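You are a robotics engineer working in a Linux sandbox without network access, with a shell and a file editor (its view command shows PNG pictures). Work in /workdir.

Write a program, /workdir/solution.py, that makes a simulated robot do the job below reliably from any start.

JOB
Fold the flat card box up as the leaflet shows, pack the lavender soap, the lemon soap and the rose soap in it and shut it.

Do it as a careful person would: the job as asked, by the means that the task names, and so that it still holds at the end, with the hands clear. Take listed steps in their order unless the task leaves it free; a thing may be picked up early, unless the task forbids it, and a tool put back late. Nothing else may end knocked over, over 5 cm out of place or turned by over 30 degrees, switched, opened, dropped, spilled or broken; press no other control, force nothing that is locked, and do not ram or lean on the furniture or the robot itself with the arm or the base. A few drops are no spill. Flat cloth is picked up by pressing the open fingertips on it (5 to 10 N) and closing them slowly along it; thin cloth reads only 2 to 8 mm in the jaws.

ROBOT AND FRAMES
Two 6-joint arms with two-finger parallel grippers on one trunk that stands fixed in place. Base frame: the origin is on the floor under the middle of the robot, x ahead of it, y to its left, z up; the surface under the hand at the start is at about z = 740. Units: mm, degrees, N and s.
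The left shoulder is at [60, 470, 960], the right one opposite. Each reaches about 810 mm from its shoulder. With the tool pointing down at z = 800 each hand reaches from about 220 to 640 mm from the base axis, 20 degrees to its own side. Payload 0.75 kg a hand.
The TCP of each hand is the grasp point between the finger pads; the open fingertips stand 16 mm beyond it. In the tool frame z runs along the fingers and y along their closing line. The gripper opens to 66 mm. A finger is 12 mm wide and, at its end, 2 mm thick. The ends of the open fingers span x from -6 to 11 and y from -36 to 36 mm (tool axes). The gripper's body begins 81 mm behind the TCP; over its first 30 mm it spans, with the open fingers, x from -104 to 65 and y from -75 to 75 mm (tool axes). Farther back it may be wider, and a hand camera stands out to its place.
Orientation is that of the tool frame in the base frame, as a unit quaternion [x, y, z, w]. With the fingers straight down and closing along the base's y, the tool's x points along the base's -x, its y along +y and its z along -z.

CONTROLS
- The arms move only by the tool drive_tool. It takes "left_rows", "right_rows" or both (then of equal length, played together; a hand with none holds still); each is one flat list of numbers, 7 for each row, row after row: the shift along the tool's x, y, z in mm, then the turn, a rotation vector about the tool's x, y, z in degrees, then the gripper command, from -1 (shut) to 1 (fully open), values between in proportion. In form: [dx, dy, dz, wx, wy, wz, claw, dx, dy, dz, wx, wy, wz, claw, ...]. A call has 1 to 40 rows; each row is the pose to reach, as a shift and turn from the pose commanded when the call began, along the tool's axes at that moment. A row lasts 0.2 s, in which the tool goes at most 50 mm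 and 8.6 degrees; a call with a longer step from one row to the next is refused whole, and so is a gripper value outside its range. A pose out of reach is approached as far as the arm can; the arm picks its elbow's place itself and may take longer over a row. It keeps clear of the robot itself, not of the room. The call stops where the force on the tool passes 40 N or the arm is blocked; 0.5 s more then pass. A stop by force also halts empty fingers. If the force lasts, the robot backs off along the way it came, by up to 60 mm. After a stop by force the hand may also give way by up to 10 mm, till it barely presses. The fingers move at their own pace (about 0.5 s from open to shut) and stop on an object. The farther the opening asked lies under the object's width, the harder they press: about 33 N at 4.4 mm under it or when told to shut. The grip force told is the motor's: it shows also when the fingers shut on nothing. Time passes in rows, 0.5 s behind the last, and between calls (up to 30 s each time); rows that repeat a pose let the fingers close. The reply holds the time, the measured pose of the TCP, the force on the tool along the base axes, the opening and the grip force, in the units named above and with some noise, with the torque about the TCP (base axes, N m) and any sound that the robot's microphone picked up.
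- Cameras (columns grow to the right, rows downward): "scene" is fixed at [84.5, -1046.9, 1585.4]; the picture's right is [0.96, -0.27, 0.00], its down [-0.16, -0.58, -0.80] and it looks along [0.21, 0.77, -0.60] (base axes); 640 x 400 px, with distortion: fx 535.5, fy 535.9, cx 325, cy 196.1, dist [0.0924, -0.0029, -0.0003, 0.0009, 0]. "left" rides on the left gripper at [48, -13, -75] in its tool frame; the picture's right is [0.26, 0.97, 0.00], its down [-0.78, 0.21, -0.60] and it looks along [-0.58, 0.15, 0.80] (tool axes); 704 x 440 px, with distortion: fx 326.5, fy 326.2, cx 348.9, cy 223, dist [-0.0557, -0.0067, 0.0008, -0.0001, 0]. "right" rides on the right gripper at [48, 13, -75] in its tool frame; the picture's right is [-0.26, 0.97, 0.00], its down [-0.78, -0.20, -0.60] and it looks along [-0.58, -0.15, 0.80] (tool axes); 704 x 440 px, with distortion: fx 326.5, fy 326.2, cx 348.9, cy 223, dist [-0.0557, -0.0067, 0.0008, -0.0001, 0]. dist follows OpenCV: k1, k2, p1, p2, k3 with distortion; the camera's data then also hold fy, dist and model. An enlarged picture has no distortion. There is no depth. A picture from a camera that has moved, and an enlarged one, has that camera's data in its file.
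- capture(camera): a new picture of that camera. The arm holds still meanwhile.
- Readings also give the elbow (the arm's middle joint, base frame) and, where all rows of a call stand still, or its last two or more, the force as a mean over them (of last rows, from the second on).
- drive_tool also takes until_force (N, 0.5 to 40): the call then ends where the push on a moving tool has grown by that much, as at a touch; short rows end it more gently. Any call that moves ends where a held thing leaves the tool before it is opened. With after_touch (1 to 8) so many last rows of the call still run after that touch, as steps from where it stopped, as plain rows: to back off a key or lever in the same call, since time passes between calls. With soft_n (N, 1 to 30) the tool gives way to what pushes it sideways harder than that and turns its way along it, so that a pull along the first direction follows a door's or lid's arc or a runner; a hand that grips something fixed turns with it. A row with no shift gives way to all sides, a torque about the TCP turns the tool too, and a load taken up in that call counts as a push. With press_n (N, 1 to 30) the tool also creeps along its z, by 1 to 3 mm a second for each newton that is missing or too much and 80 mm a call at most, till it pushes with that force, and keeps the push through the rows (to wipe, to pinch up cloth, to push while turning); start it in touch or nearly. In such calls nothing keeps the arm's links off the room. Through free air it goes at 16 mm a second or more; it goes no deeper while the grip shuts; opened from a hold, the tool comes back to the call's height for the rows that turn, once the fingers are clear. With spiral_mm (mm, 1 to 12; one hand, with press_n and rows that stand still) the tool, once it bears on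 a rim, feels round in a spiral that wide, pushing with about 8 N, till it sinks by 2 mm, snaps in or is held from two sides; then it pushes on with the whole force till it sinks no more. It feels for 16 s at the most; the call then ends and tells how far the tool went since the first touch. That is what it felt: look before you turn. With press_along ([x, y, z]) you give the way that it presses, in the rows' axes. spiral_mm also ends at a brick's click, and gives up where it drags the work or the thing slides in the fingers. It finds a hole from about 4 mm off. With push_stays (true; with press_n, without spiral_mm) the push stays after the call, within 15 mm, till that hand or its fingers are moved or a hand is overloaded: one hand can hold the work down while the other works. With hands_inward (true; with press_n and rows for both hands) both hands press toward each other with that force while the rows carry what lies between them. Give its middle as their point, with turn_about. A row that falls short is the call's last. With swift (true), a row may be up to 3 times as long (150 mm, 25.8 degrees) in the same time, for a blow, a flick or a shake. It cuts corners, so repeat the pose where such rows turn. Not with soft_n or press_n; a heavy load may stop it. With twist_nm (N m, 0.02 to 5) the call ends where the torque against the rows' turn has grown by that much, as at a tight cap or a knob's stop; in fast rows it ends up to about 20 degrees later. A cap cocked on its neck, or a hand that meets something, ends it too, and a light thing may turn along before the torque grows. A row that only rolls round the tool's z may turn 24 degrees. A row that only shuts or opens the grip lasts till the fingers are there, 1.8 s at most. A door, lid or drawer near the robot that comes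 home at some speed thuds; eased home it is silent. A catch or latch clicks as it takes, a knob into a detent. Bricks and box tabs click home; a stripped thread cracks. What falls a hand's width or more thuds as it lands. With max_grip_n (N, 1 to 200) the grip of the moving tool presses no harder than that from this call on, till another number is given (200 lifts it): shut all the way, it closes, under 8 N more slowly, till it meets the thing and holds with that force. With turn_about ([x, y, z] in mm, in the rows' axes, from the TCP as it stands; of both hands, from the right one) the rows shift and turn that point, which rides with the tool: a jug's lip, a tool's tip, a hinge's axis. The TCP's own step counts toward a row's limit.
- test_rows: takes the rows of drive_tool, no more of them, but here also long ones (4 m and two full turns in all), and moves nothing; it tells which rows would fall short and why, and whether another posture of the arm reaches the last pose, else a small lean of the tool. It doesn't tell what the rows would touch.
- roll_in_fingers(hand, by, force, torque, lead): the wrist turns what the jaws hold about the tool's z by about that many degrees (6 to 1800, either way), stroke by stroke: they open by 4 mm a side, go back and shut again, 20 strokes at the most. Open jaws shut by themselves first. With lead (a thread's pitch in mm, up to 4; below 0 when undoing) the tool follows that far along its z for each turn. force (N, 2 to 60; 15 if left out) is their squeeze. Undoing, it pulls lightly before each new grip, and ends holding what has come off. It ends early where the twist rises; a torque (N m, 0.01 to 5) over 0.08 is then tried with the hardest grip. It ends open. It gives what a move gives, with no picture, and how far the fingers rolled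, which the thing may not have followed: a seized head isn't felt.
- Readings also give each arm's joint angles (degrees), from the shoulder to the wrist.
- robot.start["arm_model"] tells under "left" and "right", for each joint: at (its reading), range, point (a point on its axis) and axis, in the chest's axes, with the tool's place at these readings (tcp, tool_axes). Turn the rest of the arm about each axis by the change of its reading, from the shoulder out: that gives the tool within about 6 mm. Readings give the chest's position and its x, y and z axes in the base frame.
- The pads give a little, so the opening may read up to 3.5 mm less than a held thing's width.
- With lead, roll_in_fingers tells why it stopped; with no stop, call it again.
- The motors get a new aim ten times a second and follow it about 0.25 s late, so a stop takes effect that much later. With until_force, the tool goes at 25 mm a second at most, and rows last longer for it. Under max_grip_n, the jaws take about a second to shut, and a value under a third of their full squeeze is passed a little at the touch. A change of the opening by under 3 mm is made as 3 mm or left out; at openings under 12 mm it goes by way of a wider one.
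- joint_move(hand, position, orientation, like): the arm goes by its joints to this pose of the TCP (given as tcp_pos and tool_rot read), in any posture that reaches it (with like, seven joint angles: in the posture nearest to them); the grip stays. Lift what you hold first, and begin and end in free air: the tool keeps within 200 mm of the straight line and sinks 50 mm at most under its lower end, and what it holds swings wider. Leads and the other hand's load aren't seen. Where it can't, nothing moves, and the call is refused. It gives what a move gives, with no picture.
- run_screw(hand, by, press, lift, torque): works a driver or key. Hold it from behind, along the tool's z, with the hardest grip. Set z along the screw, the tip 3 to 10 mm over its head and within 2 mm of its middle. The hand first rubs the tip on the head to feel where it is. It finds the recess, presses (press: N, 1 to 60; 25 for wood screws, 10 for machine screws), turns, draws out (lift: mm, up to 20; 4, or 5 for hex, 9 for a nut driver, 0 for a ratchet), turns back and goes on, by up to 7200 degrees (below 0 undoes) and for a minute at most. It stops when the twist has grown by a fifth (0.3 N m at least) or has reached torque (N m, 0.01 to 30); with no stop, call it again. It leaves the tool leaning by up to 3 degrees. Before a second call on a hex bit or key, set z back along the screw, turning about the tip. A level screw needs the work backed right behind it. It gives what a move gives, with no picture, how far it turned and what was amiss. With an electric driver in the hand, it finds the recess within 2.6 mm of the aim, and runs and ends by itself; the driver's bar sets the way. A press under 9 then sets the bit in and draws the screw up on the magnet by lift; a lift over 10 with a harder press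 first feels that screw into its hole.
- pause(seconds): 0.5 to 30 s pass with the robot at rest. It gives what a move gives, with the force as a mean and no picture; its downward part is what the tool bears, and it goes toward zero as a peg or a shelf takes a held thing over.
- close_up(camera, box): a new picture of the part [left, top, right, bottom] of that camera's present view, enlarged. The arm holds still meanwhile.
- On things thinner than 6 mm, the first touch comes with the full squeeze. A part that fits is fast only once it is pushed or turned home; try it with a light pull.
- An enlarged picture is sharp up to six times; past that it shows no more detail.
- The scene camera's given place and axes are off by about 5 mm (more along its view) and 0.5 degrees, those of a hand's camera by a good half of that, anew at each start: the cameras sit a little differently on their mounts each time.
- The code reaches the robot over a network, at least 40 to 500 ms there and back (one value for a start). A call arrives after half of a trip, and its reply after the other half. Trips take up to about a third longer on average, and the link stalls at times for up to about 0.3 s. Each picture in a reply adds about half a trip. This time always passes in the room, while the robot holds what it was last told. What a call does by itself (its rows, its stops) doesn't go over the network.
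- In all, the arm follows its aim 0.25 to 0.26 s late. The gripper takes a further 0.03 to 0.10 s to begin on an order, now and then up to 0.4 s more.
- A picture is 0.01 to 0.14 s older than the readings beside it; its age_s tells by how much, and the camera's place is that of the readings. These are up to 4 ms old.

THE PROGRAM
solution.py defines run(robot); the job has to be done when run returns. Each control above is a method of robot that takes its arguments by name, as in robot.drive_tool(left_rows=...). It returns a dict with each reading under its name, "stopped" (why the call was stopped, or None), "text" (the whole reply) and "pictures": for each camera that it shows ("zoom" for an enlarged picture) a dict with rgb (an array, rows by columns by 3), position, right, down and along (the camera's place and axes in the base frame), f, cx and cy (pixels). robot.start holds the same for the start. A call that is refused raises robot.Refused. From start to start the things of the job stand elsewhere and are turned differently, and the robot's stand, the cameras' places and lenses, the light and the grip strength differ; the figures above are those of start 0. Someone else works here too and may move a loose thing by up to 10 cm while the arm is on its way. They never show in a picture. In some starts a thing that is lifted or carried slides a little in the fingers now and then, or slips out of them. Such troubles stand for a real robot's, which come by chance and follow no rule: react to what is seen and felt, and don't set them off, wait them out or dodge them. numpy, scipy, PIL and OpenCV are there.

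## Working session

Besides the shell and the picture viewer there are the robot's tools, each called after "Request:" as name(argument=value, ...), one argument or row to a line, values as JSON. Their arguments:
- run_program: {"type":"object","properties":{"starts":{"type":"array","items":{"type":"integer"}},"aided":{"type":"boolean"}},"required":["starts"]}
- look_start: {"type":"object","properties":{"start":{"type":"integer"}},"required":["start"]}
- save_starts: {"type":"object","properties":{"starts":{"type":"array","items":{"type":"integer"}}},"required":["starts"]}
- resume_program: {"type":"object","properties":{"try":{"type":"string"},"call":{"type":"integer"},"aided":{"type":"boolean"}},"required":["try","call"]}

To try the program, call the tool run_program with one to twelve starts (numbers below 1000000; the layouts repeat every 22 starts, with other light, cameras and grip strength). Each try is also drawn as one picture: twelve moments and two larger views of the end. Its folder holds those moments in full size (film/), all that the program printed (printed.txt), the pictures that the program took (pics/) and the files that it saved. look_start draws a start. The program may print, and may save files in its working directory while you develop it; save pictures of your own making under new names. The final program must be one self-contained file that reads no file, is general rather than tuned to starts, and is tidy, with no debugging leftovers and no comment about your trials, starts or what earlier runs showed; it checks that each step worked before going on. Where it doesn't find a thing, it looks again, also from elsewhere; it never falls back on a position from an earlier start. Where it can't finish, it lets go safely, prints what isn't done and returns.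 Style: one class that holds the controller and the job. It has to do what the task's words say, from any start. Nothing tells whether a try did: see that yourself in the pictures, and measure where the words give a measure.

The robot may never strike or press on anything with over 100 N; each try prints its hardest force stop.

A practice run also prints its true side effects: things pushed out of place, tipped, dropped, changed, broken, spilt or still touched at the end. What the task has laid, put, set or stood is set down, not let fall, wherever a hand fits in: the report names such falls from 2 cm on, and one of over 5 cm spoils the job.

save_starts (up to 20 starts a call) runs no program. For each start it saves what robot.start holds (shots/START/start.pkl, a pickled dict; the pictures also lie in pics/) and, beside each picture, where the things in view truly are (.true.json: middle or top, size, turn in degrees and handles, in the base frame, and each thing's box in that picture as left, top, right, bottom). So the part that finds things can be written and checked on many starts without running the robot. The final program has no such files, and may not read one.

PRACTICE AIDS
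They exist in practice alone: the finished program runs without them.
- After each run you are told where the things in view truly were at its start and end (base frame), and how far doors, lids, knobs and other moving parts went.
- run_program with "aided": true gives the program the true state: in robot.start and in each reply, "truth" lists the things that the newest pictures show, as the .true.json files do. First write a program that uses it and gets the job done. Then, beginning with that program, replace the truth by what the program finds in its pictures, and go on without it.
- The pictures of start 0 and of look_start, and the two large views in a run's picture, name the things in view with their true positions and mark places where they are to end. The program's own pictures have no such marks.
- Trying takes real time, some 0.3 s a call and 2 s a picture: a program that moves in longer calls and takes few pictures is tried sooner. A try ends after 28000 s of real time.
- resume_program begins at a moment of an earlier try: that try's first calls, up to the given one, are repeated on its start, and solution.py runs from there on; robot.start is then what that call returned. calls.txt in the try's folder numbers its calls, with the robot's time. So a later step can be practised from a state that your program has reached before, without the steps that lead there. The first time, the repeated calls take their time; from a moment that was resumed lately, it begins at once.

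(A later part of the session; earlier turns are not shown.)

```bash
cd /workdir && cat src/3_vis.py
```

```text
    # ------------------------------------------------------------------ seeing

    @staticmethod
    def camera_pose(picture):
        pose = shift(*picture['position'])
        pose[:3, :3] = np.transpose([picture['right'], picture['down'], picture['along']])
        return pose

    @staticmethod
    def lens(picture):
        return np.array([[picture['f'], 0, picture['cx']], [0, picture.get('fy', picture['f']), picture['cy']],
                         [0, 0, 1]])

    def develop(self, picture, pose):
        """Straightens a picture and tells the green table from the tan card, whatever the colour cast."""
        lens = self.lens(picture)
        rgb = cv2.undistort(np.ascontiguousarray(picture['rgb']), lens, np.array(picture.get('dist', np.zeros(5))))
        rgb = cv2.GaussianBlur(rgb.astype(np.float32), (0, 0), .7)
        red, green, blue = np.moveaxis(rgb, -1, 0)
        warmth, yellowness = (red - green) / (red + green + 1), (green - blue) / (green + blue + 1)
        plain = (yellowness > .045) & (yellowness < .3) & (green > .5 * np.percentile(green, 85))
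        warmth -= np.percentile(warmth[plain], 8) if plain.any() else 0
        return View(rgb, lens, pose, warmth, plain & (warmth < .03), plain & (warmth > .04) & (warmth < .22))

    def capture(self, camera):
        picture = self.robot.capture(camera=camera)['pictures'][camera]
        if camera not in HANDS:
            return self.develop(picture, self.camera_pose(picture))
        self.joints[camera] = self.ik(camera, self.camera_pose(picture) @ inv(self.mount0[camera]))
        return self.develop(picture, self.tool(camera) @ self.mount[camera])

    @staticmethod
    def project(lens, pose, points):
        local = apply(inv(pose), points)
        return local[..., :2] / np.maximum(local[..., 2:], 10) * lens.diagonal()[:2] + lens[:2, 2]

    @staticmethod
    def sample(image, pixels):
        return map_coordinates(image.astype(np.float32), [pixels[..., 1], pixels[..., 0]], order=1)

    def from_above(self, view, image):
        """An image of a view, laid on the map of the table."""
        return self.sample(image, self.project(view.lens, view.pose, MAP.reshape(-1, 3))).reshape(MAP.shape[:2])

    def footprint(self, box, eye=1e6 * UP):
        """The squares of the map that the card hides from an eye."""
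        covered = np.zeros(MAP.shape[:2], np.uint8)
        for name, frame in self.panel_frames(box).items():
            rays = apply(frame, LOCAL[name]) - eye
            corners = eye + rays * (box[2, 3] - eye[2]) / np.minimum(rays[:, 2:], -30)
            cv2.fillPoly(covered, [np.round((corners - MAP[0, 0])[:, 1::-1] / CELL * 16).astype(np.int32)], 1, shift=4)
        return covered > 0

    def find_card(self, views, headings):
        """The pose in which the card's outline best parts card from table in these views, and how well."""
        seen = sum(self.from_above(v, v.card) - self.from_above(v, v.table) for v in views).clip(-1, 1)
        middle, half, found = np.array(MAP.shape[:2]) // 2, 85, []
        eye = views[0].pose[:3, 3] - self.box[:3, 3] + MAP[tuple(middle)]
        for turn in headings:
            depth = distance_map(~self.footprint(shift(*MAP[tuple(middle)]) @ rz(turn), eye))
            depth = depth[middle[0] - half:middle[0] + half + 1, middle[1] - half:middle[1] + half + 1]
            pattern = np.where(abs(depth) < 35, np.sign(depth), .1 * (depth > 0))
            score = cv2.filter2D(seen, -1, pattern, borderType=cv2.BORDER_CONSTANT) / abs(pattern).sum()
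            best = np.unravel_index(score.argmax(), score.shape)
            found.append((score[best], turn, *MAP[best][:2]))
        score, turn, x, y = max(found)
        return shift(x, y, self.box[2, 3]) @ rz(turn), score

    def rim(self, frames, points=RIM_POINT, chosen=slice(None)):
        """Points given in the frames of the rim's panels, in the base frame."""
        return apply(np.array(list(frames.values()))[RIM_PANEL[chosen]], points[:, None])[:, 0]

    def silhouette(self, view, frames):
        """The rim's samples on the card's silhouette: numbers, points, pixels and outward normals."""
        def pixels(points):
            return self.project(view.lens, view.pose, self.rim(frames, points))

        middle, face = pixels(RIM_POINT), np.array([0, 0, CARD / 2])
        normals = unit((pixels(RIM_POINT + RIM_ALONG) - middle)[:, ::-1] * [1, -1])
        normals *= np.sign(((pixels(RIM_POINT + RIM_OUT) - middle) * normals).sum(1))[:, None]
        points = RIM_POINT + face * np.sign(((pixels(RIM_POINT + face) - middle) * normals).sum(1))[:, None]
        covered = np.zeros(view.warmth.shape, np.uint8)
        for name, frame in frames.items():
            corners = self.project(view.lens, view.pose, apply(frame, np.vstack([LOCAL[name] + face,
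                                                                                 LOCAL[name] - face])))
            cv2.fillConvexPoly(covered, cv2.convexHull(np.round(corners).astype(np.int32)), 1)
        places = pixels(points)
        free = sum(self.sample(covered, places + step * normals) for step in (3, 6)) == 0
        chosen = np.flatnonzero(free & (places > 0).all(1) & (places < covered.shape[::-1]).all(1))
        return chosen, points[chosen], places[chosen], normals[chosen]

    def borders(self, view, frames, reach):
        """Pairs the silhouette's samples with borders of card and table within reach."""
        chosen, points, places, normals = self.silhouette(view, frames)
        steps = np.arange(-reach - 4, reach + 4.1, .5)
        lines = places[:, None] + normals[:, None] * steps[:, None]
        warmth = self.sample(view.warmth, lines)
        drop = (warmth[:, 6:-10] - warmth[:, 10:-6]) * (
            self.sample(view.card, lines[:, :-16]) * self.sample(view.table, lines[:, 16:]) > .5)
        best, row = drop[:, 1:-1].argmax(1) + 1, np.arange(len(drop))
        before, peak, after = (drop[row, best + k] for k in (-1, 0, 1))
        offsets = steps[best + 8] + np.clip((before - after) / (4 * (before - 2 * peak + after) - 1e-9), -.25, .25)
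        good = peak > .015
        return chosen[good], points[good], (places + normals * offsets[:, None])[good], normals[good]

    def fit_card(self, views, box, leeway, hinges=(), reaches=(24, 14, 8, 4, 3)):
        """Fits the box's pose and the hinges whose angles are given to its silhouette in views.

        leeway says how far the pose may stray in each of its six ways.
        Returns the pose, the angles and the number of samples that agree."""
        guess = np.r_[np.zeros(6), [hinges[name] for name in hinges]]
        spread, x, errors = np.r_[leeway, np.full(len(hinges), 15)], guess, np.zeros(0)

        def frames(x):
            return self.panel_frames(box @ to_pose(x[:6]), **dict(zip(hinges, x[6:])))

        def residuals(x):
            placed = frames(x)
            return np.concatenate([((self.project(v.lens, v.pose, self.rim(placed, points, chosen)) - pixels)
                                    * normals).sum(1) for v, (chosen, points, pixels, normals) in zip(views, pairs)])

        for reach in reaches:
            pairs = [self.borders(view, frames(x), reach) for view in views]
            soft = max(reach / 6, .5)
            x = least_squares(lambda x: np.r_[np.arcsinh(residuals(x) / soft) * 2, (x - guess) / spread * 3], x,
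                              loss='cauchy' if reach < 20 else 'linear', f_scale=3, x_scale=spread, max_nfev=12).x
            errors = residuals(x)
        return box @ to_pose(x[:6]), dict(zip(hinges, x[6:])), (abs(errors) < 1.2).sum()

    def viewpoints(self, hand, points, near=210, far=330, count=2000):
        """Free postures in which a hand's camera faces points, and the share of them that each sees."""
        middle, uniform, other = points.mean(0), self.random.uniform, OTHER[hand]
        poses = pointing(heading(middle - SHOULDER[hand]) + uniform(-75, 75, count), uniform(0, 55, count),
                         uniform(-170, 170, count))
        cameras = poses @ self.mount[hand]
        gaze = unit(cameras[:, :3, 2] - uniform(0, .3, (count, 1)) * cameras[:, :3, 1])
        poses[:, :3, 3] = (middle + uniform(-30, 30, (count, 3)) - gaze * uniform(near, far, (count, 1))
                           - cameras[:, :3, 3])
        q = self.ik(hand, poses)
        q = q[(self.ease(q) > 8) & (gaze[:, 2] < -.65)]
        q = q[np.minimum(self.clearance(hand, q, OPEN, self.panel_frames()), self.apart(hand, q, OPEN)) > 35]
        cameras, (lens, size) = self.fk(hand, q) @ self.mount[hand], self.optics[hand]
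        pixels = self.project(lens, cameras, points)
        seen = ((pixels > 10) & (pixels < np.subtract(size, 10))).all(-1)
        eyes = cameras[:, None, :3, 3]
        rays = points - eyes
        seen &= (eyes + rays * (PLATE_TOP - eyes[..., 2:]) / rays[..., 2:])[..., 0] > PLATE_FRONT
        seen &= points[:, 0] > PLATE_FRONT
        seen &= (pixels[..., 1] < .62 * size[1]) | (abs(pixels[..., 0] / size[0] - .5) < .1)
        own, radii = self.spheres(hand, q, OPEN)
        for centres, sizes in ((own[:, :len(FINGERS)], radii[:len(FINGERS)] + 3),
                               self.spheres(other, self.wanted(other), self.gap[other])):
            along = np.maximum(unit(rays) @ np.swapaxes(centres - eyes, -1, -2), 0)
            seen &= (((centres - eyes) ** 2).sum(-1)[:, None] - along ** 2 > sizes ** 2).all(-1)
        return q, seen.mean(1)

    def outer_rim(self):
        """Some points of the card's silhouette as seen from straight above."""
        frames = self.panel_frames()
        points = self.rim(frames)
        return points[self.lookup(distance_map(~self.footprint(self.box)), points) < 6][::5]

    def survey(self, hand, count=7):
        """Pictures of the flat blank from postures that differ much: the joints' readings, views and fits."""
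        q, share = self.viewpoints(hand, self.outer_rim())
        q = q[share > .7 * share.max(initial=0)]
        if len(q) < count:
            raise Trouble('the blank cannot be seen well enough')
        chosen = [q[q[:, 5].argmin()]]
        while len(chosen) < count:
            chosen.append(q[np.linalg.norm((q[:, None] - chosen) * [2, 1.5, 1, 1, 1, .6], axis=-1).min(1).argmax()])
        found = []
        for posture in sorted(chosen, key=lambda posture: posture[5]):
            self.travel(hand, Way(self.fk(hand, posture), OPEN))
            view = self.capture(hand)
            box, _ = self.find_card([view], heading(self.box[:3, 0]) + np.arange(-12, 13, 3))
            box, _, agreeing = self.fit_card([view], box, [100, 100, 50, 20, 20, 30], reaches=(36, 24, 14, 8, 4, 3, 3))
            if agreeing > 80:
                found.append((hand, self.joints[hand], view, inv(view.pose) @ box))
        if len(found) < 4:
            raise Trouble('the blank is not where it seemed to be')
        self.park(hand)
        return found

    def calibrate(self, sightings, touches=()):
        """Finds the joints' offsets, the cameras' mounts and the blank's pose that explain what was seen and felt.

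        Returns how badly each sighting fits."""
        ahead, start = shift(0, 0, 150), self.box

        def unpack(x):
            self.box = start @ shift(*x[:3]) @ rz(x[3])
            for hand, (offset, mount) in zip(HANDS, x[4:].reshape(2, 2, 6)):
                self.offset[hand], self.mount[hand] = offset, self.mount0[hand] @ to_pose(mount)

        def residuals(x):
            unpack(x)
            errors = [to_vector(inv(self.fk(h, q + self.offset[h]) @ self.mount[h] @ ahead) @ self.box
                                @ inv(sighted) @ ahead) * [2, 2, 2, 8, 8, 8] for h, q, _, sighted in sightings]
            heights = [apply(self.fk(h, q + self.offset[h]), TIP)[2] - self.box[2, 3] - CARD for h, q in touches]
            return np.r_[np.ravel(errors), np.multiply(heights, 5), x[4:] / np.tile([1, 1, 1, 2, 2, 2, 3, 3, 4, .4, .4, .4], 2),
                         (self.box[2, 3] - TABLE) / 3]

        fit = least_squares(residuals, np.zeros(28), loss='soft_l1', f_scale=2)
        unpack(fit.x)
        return abs(fit.fun[:6 * len(sightings)]).reshape(-1, 6).max(1)

    def map_table(self, views):
        """Maps the top of the table, what lies on it, and the tall white leaflet."""
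        free, white = self.footprint(self.box), np.zeros(MAP.shape[:2], bool)
        for view in views:
            low, high = view.rgb.min(-1), view.rgb.max(-1)
            free |= self.from_above(view, view.table) > .9
            white |= self.from_above(view, ~view.table & ~view.card & (low > .75 * high)
                                     & (low > .6 * np.percentile(high, 85))) > .5
        free = distance_map(distance_map(free) < 12) < -12
        top = cv2.fillConvexPoly(np.zeros(free.shape, np.uint8),
                                 cv2.convexHull(np.argwhere(free)[:, ::-1].astype(np.int32)), 1) > 0
        self.top, self.room = distance_map(~top), distance_map(top & ~free & (MAP[..., 0] > PLATE_FRONT + 15))
        white = distance_map(distance_map(white & ~free) < 30) < -30
        broad = distance_map(distance_map(white) < -65) < 100
        self.tall = distance_map(broad & ~free & (MAP[..., 0] > PLATE_FRONT + 100) & (distance_map(top) < 120))
        ahead, behind = self.lookup(self.tall, apply(self.box, [0, -85, 0]) + np.multiply.outer([100, -100], np.eye(2, 3)))
        self.lean = .47 * np.r_[unit(behind - ahead), 0]
        self.soaps = {**self.find_soaps(views[0]), **self.find_soaps(views[1])}

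    def get_bearings(self):
        """Finds the blank, learns the true places of hands and cameras from it, and maps the table."""
        views = [self.capture('scene')]
        for hand in HANDS:
            self.settle(hand, self.ik(hand, self.park_pose(hand)))
        views.append(self.capture('scene'))
        self.box, score = self.find_card(views, range(0, 360, 4))
        if score < .3:
            self.box, score = self.find_card(views + [self.capture(hand) for hand in HANDS], range(0, 360, 4))
        self.tall = distance_map((distance_map(self.footprint(self.box)) > 90) & (MAP[..., 0] > PLATE_FRONT + 100))
        sightings = self.survey('right') + self.survey('left')
        errors = self.calibrate(sightings)
        if np.median(errors) > 4 or (errors > 15).sum() > 2 or errors[-2:].min() > 15:
            raise Trouble('the cameras do not agree on where the blank lies')
        sightings = [sighting for sighting, error in zip(sightings, errors) if error <= 15]
        views += [view._replace(pose=self.box @ inv(sighted)) for _, _, view, sighted in sightings]
        self.map_table(views)
        self.calibrate(sightings, [(hand, self.touch_floor(hand)) for hand in HANDS])
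```

```bash
cd /workdir && cat src/4_plan.py
```

```text
    # ------------------------------------------------------------------ choosing how to do a step

    def postures(self, hand, poses, gaps, forces, panels=None, tips=6):
        """For poses in the base frame: the true joint angles, those to command, and the margin that they leave."""
        q = self.ik(hand, poses)
        margin = self.ease(q)
        commanded, good = q.copy(), margin > 0
        gaps, forces = np.broadcast_to(gaps, margin.shape), np.broadcast_to(forces, margin.shape + (3,))
        commanded[good] += self.yielding(hand, q[good], forces[good])
        margin[good] = np.min([margin[good], self.ease(commanded[good]) + 15, self.off_robot(hand, commanded[good]),
                               self.clearance(hand, q[good], gaps[good], panels, tips)], axis=0)
        return q, commanded - self.offset[hand], margin

    def card_room(self, box, **angles):
        """How far the card keeps from the robot's plate and the things on the table, and its floor from the edge."""
        points = self.rim(self.panel_frames(box, **angles))
        above = np.maximum(points[:, 2] - PLATE_TOP, PLATE_BOTTOM - points[:, 2] + box[2, 3] - TABLE + 4)
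        plate = np.maximum(points[:, 0] - PLATE_FRONT, 4 * above)
        beside = np.where(points[:, 2] < box[2, 3] + 40, self.lookup(self.room, points), self.lookup(self.tall, points))
        borne = self.lookup(self.top, points) + 70 * (RIM_PANEL > 0)
        return min(plate.min(), beside.min() + 4, borne.min())

    def presses(self, hand, box, spots, count, tilt=50):
        """Random poses within reach, the steepest first, in which shut fingers press on spots of the box's floor."""
        uniform, tries = self.random.uniform, 8 * count
        points = apply(box, [(x, y, CARD) for x, y in spots])[self.random.integers(len(spots), size=tries)]
        outward = heading(points - SHOULDER[hand])
        sway = uniform(-1, 1, tries) * uniform(60, 180, tries)
        poses = tip_at(points, pointing(outward + sway, uniform(0, tilt, tries), sway + uniform(-180, 180, tries)))
        poses = poses[self.ease(self.ik(hand, poses)) > 8][:count]
        return poses[poses[:, 2, 2].argsort()]

    @staticmethod
    def bracing(force, pinch, tip=0.):
        """The force with which one hand holds the card against the other's."""
        return np.multiply(force, [-1, -1, 0]) * (.9 if tip else .6) - (0 if tip else 18 if pinch else 22) * UP

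    def holds(self, hand, box, spots, keys, moving):
        """Poses in which a hand may hold the card down during keys: poses, margins, true and commanded spheres."""
        poses = self.presses(hand, box, spots, 400) if spots else box @ self.wall_grips(FRONT)
        if box is self.box and hand in self.holding and self.pinching[hand] != bool(spots) and (not spots or min(
                np.linalg.norm(apply(inv(box) @ self.holding[hand], TIP)[:2] - spots, axis=1)) < 22):
            poses = np.concatenate([[self.holding[hand]], poses])
        force = box[:3, :3] @ self.bracing(max((key.force for key in keys), key=np.linalg.norm), not spots)
        q, commanded, margin = self.postures(hand, poses, 0 if spots else 36, force, self.panel_frames(box),
                                             10 if spots else 14)
        for key in keys[::3]:
            panels = {name: frame for name, frame in self.panel_frames(box, **key.angles).items() if name in moving}
            good = margin > 0
            margin[good] = np.minimum(margin[good], self.clearance(hand, q[good], 0, panels, 10))
        good = margin > 0
        return (inv(box) @ poses[good], margin[good], self.spheres(hand, q[good], 0)[0],
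                self.spheres(hand, commanded[good], OPEN)[0])

    def key_margins(self, hand, box, poses, gaps, forces, panels):
        """The margins that keys leave; low fingertips need the bare table under them."""
        tips = apply(box @ poses, TIP)
        ground = np.minimum(self.lookup(self.room, tips) - gaps / 2 - 8, self.lookup(self.top, tips) + 5)
        q, commanded, margins = self.postures(hand, box @ poses, gaps, forces @ box[:3, :3].T, panels)
        return q, commanded, np.minimum(margins, np.maximum(ground, tips[..., 2] - box[2, 3] - BOARD)).min(1)

    def best_plan(self, box, step, enough=10.):
        """The first way of doing a step that leaves enough margin, or else the widest."""
        best, options = Plan(), step.options
        card = min(self.card_room(box, **key.angles) for key in options[0][0][::2])
        still = {name: frame for name, frame in self.panel_frames(box).items() if name not in step.moving}
        poses, gaps, forces = (np.array([[key[i] for key in keys] for keys, _ in options]) for i in range(3))
        for hand in sorted(HANDS, key=lambda hand: hand in self.holding) if card > 0 else ():
            q = self.ik(hand, box @ poses)
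            reached = np.flatnonzero((self.ease(q).min(1) > best.margin) & (abs(np.diff(q, axis=1)).max((1, 2)) < 120))
            for some in (slice(3, None, 9), slice(None)):
                q, commanded, margins = self.key_margins(hand, box, poses[reached, some], gaps[reached, some],
                                                         forces[reached, some], still)
                reached, q, commanded, margins = (a[margins > best.margin] for a in (reached, q, commanded, margins))
            margins, known = np.minimum(margins, min(card, enough)), {}
            for i in np.argsort(-margins, kind='stable')[:40]:
                keys, spots = options[reached[i]]
                held = [key for key in keys if key.held]
                if margins[i] <= best.margin:
                    break
                if str(spots) not in known:
                    known[str(spots)] = self.holds(OTHER[hand], box, spots, held, step.moving)
                holds, room, true, pressed = known[str(spots)]
                own, forced = self.spheres(hand, q[i], gaps[reached[i]])[0], self.spheres(hand, commanded[i], OPEN)[0]
                live = np.arange(len(holds))
                room = np.minimum(room, margins[i])
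                for k in sorted(range(len(held)), key=lambda k: (len(held) - k - 1) % 5):
                    room[live] = np.min([room[live], self.between(true[live], own[k]) - 6,
                                         self.between(pressed[live], forced[k], links_only=True)], axis=0)
                    live = live[room[live] > best.margin]
                if len(live):
                    pick = live[room[live].argmax()]
                    best = Plan(room[pick], hand, keys, holds[pick], not spots, step.hinges)
            if best.margin >= enough:
                break
        return best

    def any_plan(self, box, steps):
        """A plan for the first of some steps that leaves enough margin, or else for the widest."""
        best = Plan()
        for step in steps:
            if best.margin < 10:
                best = max(best, self.best_plan(box, step), key=lambda plan: plan.margin)
        return best

    # ------------------------------------------------------------------ working on the card

    def press(self, hand, pose, force=22.):
        """Sets shut fingers down in a pose given in the box's frame, and presses."""
        pose = self.box @ pose
        self.travel(hand, Way(shift(0, 0, 25) @ pose, 0))
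        self.move({hand: [Way(shift(0, 0, 3) @ pose, 0)]})
        self.move({hand: [Way(pose, 0, -2 * UP), Way(pose, 0, -force * UP)]}, speed=15)
        self.holding[hand], self.pinching[hand] = pose, False

    def pinch(self, hand, pose):
        """Takes an upright wall from above, in a pose given in the box's frame."""
        pose = self.box @ pose
        self.travel(hand, Way(shift(0, 0, 50) @ pose, 36))
        self.move({hand: [Way(pose, 36), Way(pose, 0), Way(pose, 0)]}, max_grip_n=200)
        self.holding[hand], self.pinching[hand] = pose, True
        self.check_grip(hand, (SINGLE[0], DOUBLE[1]))

    def check_grip(self, hand, wanted):
        if not wanted[0] < self.reply[hand + '_opening'] < wanted[1]:
            raise Trouble(f'the {hand} hand does not hold the card as it should')

    def let_go(self, *hands):
        """Takes hands that hold the card off it."""
        for hand in hands or HANDS:
            if self.holding.pop(hand, None) is not None:
                self.watched = False
                pose, (gap, rise) = self.tool(hand), (30, 50) if self.pinching[hand] else (0, 25)
                self.move({hand: [Way(pose, 0), Way(pose, gap), Way(shift(0, 0, rise) @ pose, gap)]})

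    def touch_floor(self, hand):
        """The joints' readings with the fingertips resting on the box's floor."""
        poses = self.presses(hand, self.box, [(30, 0), (30, 50), (-30, 50)], 400, tilt=35)
        margin = self.postures(hand, poses, 0, np.zeros(3), tips=10)[2] - 200 * poses[:, 2, 2]
        self.press(hand, inv(self.box) @ poses[margin.argmax()], force=6)
        joints = self.joints[hand]
        self.let_go()
        self.park(hand)
        return joints

    def follow(self, hand, keys, limit=8.):
        """Takes a hand through keys while the other braces the card; returns the lag at each tracked key."""
        other, turn, extra, lags, pending, braces = OTHER[hand], self.box[:3, :3], 0., [], [], []
        self.watched = False
        for key, following in zip(keys, keys[1:] + [None]):
            if not key.speed:
                self.read(self.robot.pause(seconds=5))
                continue
            if not key.held and other in self.holding:
                self.let_go(other)
                self.park(other)
            track = np.zeros(3) if key.track is None else turn @ key.track
            pending.append(Way(self.box @ key.pose, key.gap, turn @ key.force + extra * track))
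            if other in self.holding:
                pivot = self.box @ shift(0, np.sign(key.tip) * PANELS['front wall'].hinge[1], 0)
                braces.append(Way(pivot @ rx(-key.tip) @ inv(pivot) @ self.holding[other], 0,
                                  self.bracing(pending[-1].force, self.pinching[other], key.tip)))
            if (key.track is None and not key.grip and following
                    and (following.speed, following.squeeze) == (key.speed, key.squeeze)):
                continue
            self.move({hand: pending, other: braces} if braces else {hand: pending}, key.speed, max_grip_n=key.squeeze)
            if key.grip:
                self.check_grip(hand, key.grip)
            self.angles.update(key.angles)
            if key.track is not None:
                q, tip = self.wanted(hand), apply(pending[-1].pose, TIP)
                give = (apply(self.fk(hand, q + self.yielding(hand, q, track)), TIP) - tip) @ track
                lags.append((tip - apply(self.tool(hand), TIP)) @ track)
                extra = np.clip(extra + .8 * lags[-1] / give, -limit / 4, limit)
            self.note(hand, key, extra)
            pending, braces = [], []
        return lags

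    def note(self, hand, key, extra):
        pass

    def perform(self, plan):
        """Lets one hand hold the card, makes sure of its place, and takes the other through the plan's keys."""
        other, planned, self.doubtful = OTHER[plan.hand], self.box, plan.hinges
        self.let_go(plan.hand)
        if other not in self.holding or abs(self.holding[other] - self.box @ plan.hold).max() > .01:
            self.let_go(other)
            if min(self.apart(other, np.array([self.wanted(other), self.ik(other, self.box @ plan.hold)]), OPEN)) < 60:
                self.park(*HANDS if self.tool(other)[2, 3] > self.tool(plan.hand)[2, 3] else [plan.hand])
            (self.pinch if plan.pinch else self.press)(other, plan.hold)
        if not self.watched:
            self.look(plan.hand)
        if np.linalg.norm(to_vector(inv(planned) @ self.box) * [1, 1, 1, 2, 2, 2]) > 14:
            raise Trouble('the box has left its place')
        self.travel(plan.hand, Way(self.box @ plan.keys[0].pose, plan.keys[0].gap))
        return self.follow(plan.hand, plan.keys)

    def view_from(self, hand, points, judge=None, **limits):
        """Takes a free hand to where its camera sees points well, and takes a picture."""
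        q, share = self.viewpoints(hand, points, **limits)
        if not len(q):
            raise Trouble('there is no place to look from')
        merit = share - np.linalg.norm((q - self.wanted(hand)) * [2, 2, 1.5, 1, 1, 1], axis=1) / 1200
        if judge:
            merit += judge((self.fk(hand, q) @ self.mount[hand])[:, :3, 3])
        self.travel(hand, Way(self.fk(hand, q[merit.argmax()]), OPEN))
        return self.capture(hand)

    def guess_angles(self, view, hinges):
        """The angles of some hinges at which the box covers the most card and the least table in a view."""
        evidence = view.card[::2, ::2].astype(int) - view.table[::2, ::2]

        def merit(angles):
            covered = np.zeros(evidence.shape, np.uint8)
            for name, frame in self.panel_frames(**angles).items():
                corners = self.project(view.lens, view.pose, apply(frame, LOCAL[name]))
                cv2.fillPoly(covered, [np.round(corners * 8).astype(np.int32)], 1, shift=4)
            return evidence[covered > 0].sum() - sum(abs(angles[name] - self.angles[name]) for name in hinges) / 4

        ranges = [range(-40 * (name in EARS), 105, 4 * len(hinges)) for name in hinges]
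        return max((dict(zip(hinges, angles)) for angles in product(*ranges)), key=merit)

    def locate(self, view, hinges=()):
        """Corrects the box's pose and the angles of some hinges from a view; tells whether it shows the box."""
        leeway, expected = [15, 15, .3, .1, .1, 4], {name: self.angles[name] for name in hinges}
        fits = [self.fit_card([view], self.box, leeway, guess, (10, 6, 4, 3))
                for guess in [expected] + [self.guess_angles(view, hinges)] * bool(hinges)]
        likely = max(fits, key=lambda fit: fit[2])[1]
        self.angles.update(likely)
        found = self.find_card([view], heading(self.box[:3, 0]) + np.arange(-30, 31, 3))[0]
        fits += [self.fit_card([view], box, leeway, likely) for box in (self.box, found)]
        box, angles, agreeing = max(fits, key=lambda fit: fit[2])
        self.note_fit(fits)
        if agreeing < 50:
            self.angles.update(expected)
            return False
        self.box = shift(*box[:2, 3], self.box[2, 3]) @ rz(heading(box[:3, 0]))
        self.angles.update(angles)
        return True

    def note_fit(self, fits):
        pass

    def look(self, hand, *hinges):
        """Looks at the card with a free hand, and measures its place and the angles of some hinges."""
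        def telling(eyes):
            """A wall is best seen from within and the shut lid from behind: then the edge stands against the table."""
            local = apply(inv(self.panel_frames()[hinges[-1]]), eyes) - [LENGTH[hinges[-1]], 0, 0]
            best = -140 if hinges[-1] == 'lid' and self.angles['lid'] > 70 else 28
            return -np.maximum(abs(heading(local[:, ::2]) - best) - 14, 0) / 40

        for _ in range(3):
            points = self.outer_rim()
            if hinges:
                own = np.isin(RIM_PANEL, [NAMES.index(name) for name in CHAINS.get(hinges[0], hinges)])
                points = np.vstack([points[::2], *(self.rim(self.panel_frames(**{hinges[0]: angle}))[own][::5]
                                                   for angle in (0, self.angles[hinges[0]]))])
            if self.locate(self.view_from(hand, points, telling if hinges else None), hinges):
                self.looker, self.watched = hand, OTHER[hand] in self.holding
                return
            self.park(hand)
            box, score = self.find_card([self.capture('scene')], heading(self.box[:3, 0]) + np.arange(-60, 61, 4))
            if score > .25:
                self.box = box
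        raise Trouble('the box is not to be seen')
```

```bash
cd /workdir && cat src/5_fold.py src/6_move.py
```

```text
    # ------------------------------------------------------------------ the ways of folding

    def crease(self, name):
        """A panel's hinge in the box's frame."""
        return self.panel_frames(np.eye(4))[PANELS[name].parent] @ LINK[name]

    def round_crease(self, name, along, flip, gap, entry, lean, sway):
        """A maker of keys that put the outer fingertip on the outermost panel of those on a level hinge.

        A key is given by that panel's slope and the distance from its own hinge. At a flat panel the tool
        is square to the edge and leans by entry; as it rises the tool takes on the given lean and sway."""
        hinge, chain = self.crease(name), CHAINS.get(name, {name: 1})

        def bent(slope):
            elastic = min(slope / sum(chain.values()), ELASTIC)
            angles = {part: elastic * weight for part, weight in chain.items()}
            return {**angles, name: slope - sum(angles.values()) + elastic}

        def key(slope, radius, push=0., fold=0., speed=60., tracked=False, panel=None, tip=0.):
            share = np.clip((slope - 28) / 70, 0, 1)
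            frame = self.panel_frames(np.eye(4), **bent(slope))[list(chain)[-1]]
            orientation = hinge @ rx(share * sway) @ pointing(180, entry + share * (lean - entry), flip)
            finger = np.sign(orientation[:3, 1] @ hinge[:3, 0])
            return Key(tip_at(apply(frame, [radius, along, -CARD / 2]), orientation, gap, finger), gap,
                       frame[:3, :3] @ [-push, 0, fold], speed, bent(slope if panel is None else panel),
                       frame[:3, 2] if tracked else None, tip=tip)
        return key

    def wall_options(self, name, top, rest, push, fold, tip=0.):
        """Ways to raise a wall by the far edge of its outermost panel, up to a slope.

        The fingertip has to get under a flat panel's edge. Either the other hand tips the box by a wall
        for that, or the panel is first lifted by friction till its crease sets a little."""
        chain, options = CHAINS.get(name, [name]), []
        now, length = sum(self.angles[part] for part in chain), sum(LENGTH[part] for part in chain)
        pace, slack, depth = 14 + length / 7, 950 / length, 6 + length / 27
        edge = INNER_EDGE if name == 'front wall' else LENGTH[list(chain)[-1]]
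        reach = EXTENT[NAMES.index(list(chain)[-1]), 1, 1] - 13
        for (lean, sway), along, flip, gap in product(((6, 0), (6, 20), (6, -20), (28, 0), (24, 20), (24, -20)),
                                                      (0, -reach, reach, -22, 22), (90, -90), (40., 62.)[bool(tip):]):
            key = self.round_crease(name, along, flip, gap, 18 if tip else 6, lean, sway)
            against = [key(0, edge + 6, 0, -3, 30), key(0, edge, push / 4, -4, 20), key(0, edge, push, -5, 20),
                       key(0, edge, push, -1, 20), key(6, edge, push, fold * .4, pace)]
            if tip and now < 45:
                above = key(now + 4 * slack, edge + 20, panel=now)
                keys = [above, above._replace(tip=tip), key(slack / 4, edge + 14, tip=tip),
                        key(slack / 4, edge, speed=25., tip=tip), key(slack / 4, edge, push, speed=25., tip=tip),
                        key(slack, edge, push, fold / 2, pace, tip=tip / 2)]
            else:
                keys = [key(now + slack / 2, edge + 40, panel=now), key(max(now - slack, 4), edge + 12, panel=now)]
                if now < 5:
                    keys += [*against, *(key(26 * k, edge, push, fold * more, pace) for k, more in
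                                         ((.5, .7), (.75, .9), (1, 1), (.65, .3), (.3, -.2))),
                             key(8, edge + 10, speed=30.)]
                keys += against if now < 45 else [key(now - slack, edge - 4, panel=now)]
            if now < 45:
                keys += [key(14, edge - depth / 8, push, fold * .7, pace, True),
                         key(34, edge - depth / 4, push * .9, fold, pace, True),
                         key(54, edge - depth / 2, push * .65, fold, pace, True)]
            keys += [key(slope, edge - depth, 0, fold, 2 * pace, True) for slope in (*np.linspace(max(now, 76), top, 4), top)]
            keys += [key(top, edge - depth, 0, fold, 0), *(key(slope, edge - depth) for slope in np.linspace(top, rest, 4)[1:]),
                     key(rest - slack, edge - depth, panel=rest), key(rest - slack, edge + 40, panel=rest)]
            line = apply(self.crease(name), [(x, along * .8, 0) for x in range(-150, -40, 20)])[:, :2]
            options.append((keys, None if tip else [tuple(spot) for spot in line.round()]))
        return options

    def twist_options(self, name, top, rest, spot, headings, holds=None, skews=(0,)):
        """Ways to pinch a panel at a spot and to turn it with the wrist.

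        The tool comes from one of the headings in the panel's plane, on the side that lies higher.
        top and rest give the hinges' angles at the end of the fold and once the card has sprung back.
        The open jaws may start with a skew, which shortens the wrist's turn."""
        upper = np.sign(self.crease(name)[2, 1] + .1)
        now, options = {part: self.angles[part] for part in top}, []

        def stages(a, b, count):
            return [{part: a[part] + t * (b[part] - a[part]) for part in a} for t in np.linspace(0, 1, count)]

        for skew, head, flip in product(skews, headings, (90, -90)):
            grip = tip_at([spot[0], upper * spot[1], 0], rz(upper * head) @ ry(-90) @ rz(flip))

            def key(angles, gap=0., back=0., speed=60.):
                return Key(self.panel_frames(np.eye(4), **angles)[name] @ grip @ shift(0, 0, -back), gap,
                           np.zeros(3), speed, angles)

            wide, first = 34 + skew / 3 if name in EARS else 50, {**now, name: now[name] + skew}
            askew = shift(*(apply(key(now).pose, TIP) - apply(key(first).pose, TIP)))
            keys = [Key(askew @ key(first, back=back).pose, wide, angles=now) for back in (40, 0)]
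            keys += [key(first), key(first)._replace(grip=SINGLE), *map(key, stages(first, top, 9)[1:-1]),
                     key(top)._replace(grip=SINGLE), key(top, speed=0), *map(key, stages(top, rest, 4)[1:]),
                     key(rest, wide - 12), key(rest, wide - 12, 40)]
            options.append((keys, holds))
        return options

    def roll_options(self):
        """Ways to roll the wall top and the inner wall over with the leading finger, and to pinch them home."""
        hinge, options, chain = self.crease('front wall'), [], CHAINS['front wall']
        for along, flip, sway in product((0, -40, 40), (90, -90), (0, -20, 20, -35, 35)):
            orientation = hinge @ rx(sway) @ pointing(180, 0, flip)
            inner = -np.sign(orientation[:3, 1] @ hinge[:3, 0])

            def rolling(angles, radius, fold=0., pull=0., off=0., gap=46.):
                frame = self.panel_frames(np.eye(4), **dict(zip(chain, angles)))['inner wall']
                return Key(tip_at(apply(frame, [radius, along, -CARD / 2 - off]), orientation, gap, inner), gap,
                           frame[:3, :3] @ [pull, 0, fold], 40., dict(zip(chain, angles)),
                           frame[:3, 2] if fold > 4 else None)

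            def straddling(gap, height, press=0., speed=25.):
                return Key(tip_at(apply(hinge, [-3.5 - gap / 2 - max(0, gap - 20) / 2.4, along, height]), orientation,
                                  gap, inner), gap, -press * UP, speed, dict.fromkeys(chain, 90))

            now = [self.angles[name] for name in chain]
            keys = [rolling(now, 70, off=45), rolling(now, 36, off=57), rolling((70, 8, 6), 18, 2, off=18),
                    rolling((90, 10, 8), 15, 4, off=5), rolling((90, 40, 12), 17, 8), rolling((87, 70, 13), 17, 9, -2),
                    rolling((85, 94, 14), 17, 10, -2), rolling((88, 92, 22), 30, 7, 3, gap=42.),
                    rolling((88, 90, 45), 36, 6, 4, gap=40.), straddling(38, 12, 7), straddling(38, 2, 9),
                    straddling(36, 5), straddling(20, 5), straddling(0, 5), straddling(0, 5, speed=0),
                    straddling(0, 5)._replace(grip=DOUBLE), straddling(20, 5, speed=20.), straddling(20, 80, speed=60.)]
            options.append((keys, FLOOR_SPOTS))
        return options

    def seat_options(self, along):
        """Ways to pinch the rolled front wall lightly and to wipe down along it, so that its tabs click home."""
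        hinge, options = self.crease('front wall'), []
        for sway, flip in product((0, -15, 15, -30, 30), (90, -90)):
            def key(height, gap=0., press=0., squeeze=200., speed=20., grip=None):
                return Key(tip_at(apply(hinge, [-3.5, along, height]), hinge @ rx(sway) @ pointing(180, 0, flip)),
                           gap, -press * UP, speed, squeeze=squeeze, grip=grip)

            options.append(([key(80, 30, speed=60.), key(12, 30, speed=60.), key(12), key(12, grip=DOUBLE),
                             key(12, 0, 0, 10, grip=DOUBLE), key(12, 0, 8, 10, grip=DOUBLE), key(11, 0, 14, 10, grip=DOUBLE),
                             key(10, 0, 18, 10, grip=DOUBLE), key(10, 0, 0, 10), key(10, 20), key(80, 20, speed=60.)],
                            FLOOR_SPOTS))
        return options

    def lid_options(self):
        """Ways to swing the lid over with the shut fingers behind it, and to press it down."""
        hinge, first, options = self.crease('back wall'), self.angles['back wall'], []
        now = first + self.angles['lid']
        for sway, along, flip in product((0, 20, -20, 35, -35), (0, 30, -30), (90, -90)):
            def bent(slope):
                wall = min(90, first + .77 * (slope - now))
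                return {'back wall': wall, 'lid': slope - wall}

            def key(slope, radius, lean=45., fold=0., push=0., panel=None):
                frame = self.panel_frames(np.eye(4), **bent(slope))['lid']
                return Key(tip_at(apply(frame, [radius, along, -CARD / 2]), hinge @ rx(sway) @ pointing(180, lean, flip)),
                           0, frame[:3, :3] @ [-push, 0, fold], 50. if slope <= 120 else 30., bent(panel or slope),
                           frame[:3, 2] if fold else None, held=slope <= 104)

            under = max(now - 9, 2.5)
            keys = [key(now + 4, 235, panel=now), key(under, 205, panel=now), key(under, 174, panel=now),
                    key(now + 4, 171, push=2), key(now + 16, 170, fold=1, push=2),
                    key(max(now + 24, 48), 168, fold=1.4, push=1.5),
                    *(key(slope, radius, 45, fold, 1) for slope, radius, fold in
                      ((70, 166, 1.5), (88, 158, 2), (104, 145, 2), (120, 130, 2))),
                    *(key(slope, 122, lean, fold) for slope, lean, fold in
                      ((132, 42, 1.6), (144, 38, 1.6), (155, 34, 1.6), (163, 30, 1.6), (171, 30, 2), (176, 30, 2.2),
                       (179.5, 30, 2.4), (179.5, 30, 2.4)))]
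            keys += [keys[-1]._replace(speed=0), key(175, 122, 30, panel=180), key(150, 122, 30, panel=180)]
            options.append((keys, None))
        return options

    # ------------------------------------------------------------------ moving the box

    def wall_grips(self, walls=NAMES):
        """Poses, in the box's frame, in which the jaws take an upright wall from above."""
        spots = {name: (25, 0) for name in SIDES if name in walls and abs(self.angles[name] - 90) < 20}
        if self.angles['inner wall'] > 80:
            spots = {'front wall': (18, 3.5), **spots}
        return np.array([tip_at(apply(self.crease(name) @ ry(-self.angles[name]), [height, along, inward]),
                                self.crease(name) @ ry(90 - self.angles[name]) @ rx(sway) @ pointing(180, 0, flip))
                         for (name, (height, inward)), sway, along, flip in product(
                             spots.items(), (0, -18, 18, -36, 36), (0, -35, 35, -60, 60), (90, -90))])

    def way_to(self, goal):
        """A hand and its pose on the card that can take the box to a goal: by a wall, or else by pressing."""
        boxes, best = [blend(self.box, goal, t) for t in np.linspace(0, 1, 5)], (3., None, None)
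        if min(map(self.card_room, boxes[1:])) < min(5, self.card_room(self.box)):
            return None
        grips = self.wall_grips()
        for hand in HANDS:
            poses = grips if len(grips) else inv(self.box) @ self.presses(hand, self.box, [(0, 0)], 200, tilt=20)
            if len(poses):
                margin = np.min([self.postures(hand, box @ poses, 36 * bool(len(grips)), np.zeros(3),
                                               self.panel_frames(box), 14)[2] for box in boxes], axis=0).clip(max=10)
                best = max(best, (margin.max(), hand, poses[margin.argmax()]), key=lambda way: way[0])
        return best[1:] if best[1] else None

    def carry(self, hand, grip, goal):
        """Takes the box to a new place by one of its walls."""
        self.pinch(hand, grip)
        self.move({hand: [Way(shift(0, 0, 2) @ blend(self.box, goal, t) @ grip, 0) for t in np.linspace(0, 1, 5)]
                   + [Way(goal @ grip, 0)]}, speed=70, turn=15)
        self.box = goal
        self.let_go()

    def drag(self, hand, hold, wanted, force):
        """Presses the fingertips on a thing and shifts it; returns how far they got."""
        self.press(hand, hold, force)
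        start, pull = apply(self.tool(hand), TIP), np.zeros(3)
        for attempt in range(4):
            lag = (start + wanted - apply(self.tool(hand), TIP)) * [1, 1, 0]
            if np.linalg.norm(lag) < 5:
                break
            pull += .3 * force * unit(lag) if attempt == 0 else .15 * lag.clip(-12, 12)
            self.move({hand: [Way(shift(*wanted) @ self.box @ hold, 0, pull - force * UP)]}, speed=40)
        moved = (apply(self.tool(hand), TIP) - start) * [1, 1, 0]
        self.let_go()
        return moved

    def slide(self, hand, hold, goal):
        """Pushes the flat blank to a new place."""
        self.box = shift(*self.drag(hand, hold, (goal - self.box)[:3, 3], 12.)) @ self.box

    def places(self):
        """Poses that the box might be given, those that suit both arms first."""
        now = heading(self.box[:3, 0])
        turns = now + np.arange(-48, 49, 12) if len(self.wall_grips()) else [now]
        found = np.array(list(product(range(250, 470, 15), range(-240, 121, 20), turns)), float)
        effort = (np.linalg.norm((found - [350, -20, 0]) * [1, 1, 2.5], axis=1)
                  + np.linalg.norm((found - [*self.box[:2, 3], now]) * [1, 1, 2.5], axis=1) / 2)
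        return (shift(x, y, self.box[2, 3]) @ rz(turn) for x, y, turn in found[effort.argsort()])

    def arrange(self, planner, step):
        """Plans a step, and first moves the box if the step cannot be done where it lies."""
        for _ in range(3):
            plan = planner(self.box, step)
            if plan.margin > 3:
                return plan
            found, tried = [], 0
            for goal in self.places():
                if self.card_room(goal) > 12:
                    margin, tried = planner(goal, step).margin, tried + 1
                    if margin > 4 and (way := self.way_to(goal)):
                        found.append((margin, goal, way))
                    if found and found[-1][0] >= 10 or len(found) > 12 or tried > 400:
                        break
            if not found:
                break
            _, goal, (hand, pose) = max(found, key=lambda option: option[0])
            self.let_go()
            self.park(OTHER[hand])
            (self.carry if len(self.wall_grips()) else self.slide)(hand, pose, goal)
            self.look(hand)
        raise Trouble('there is no place for the box where the hands can work on it')
```

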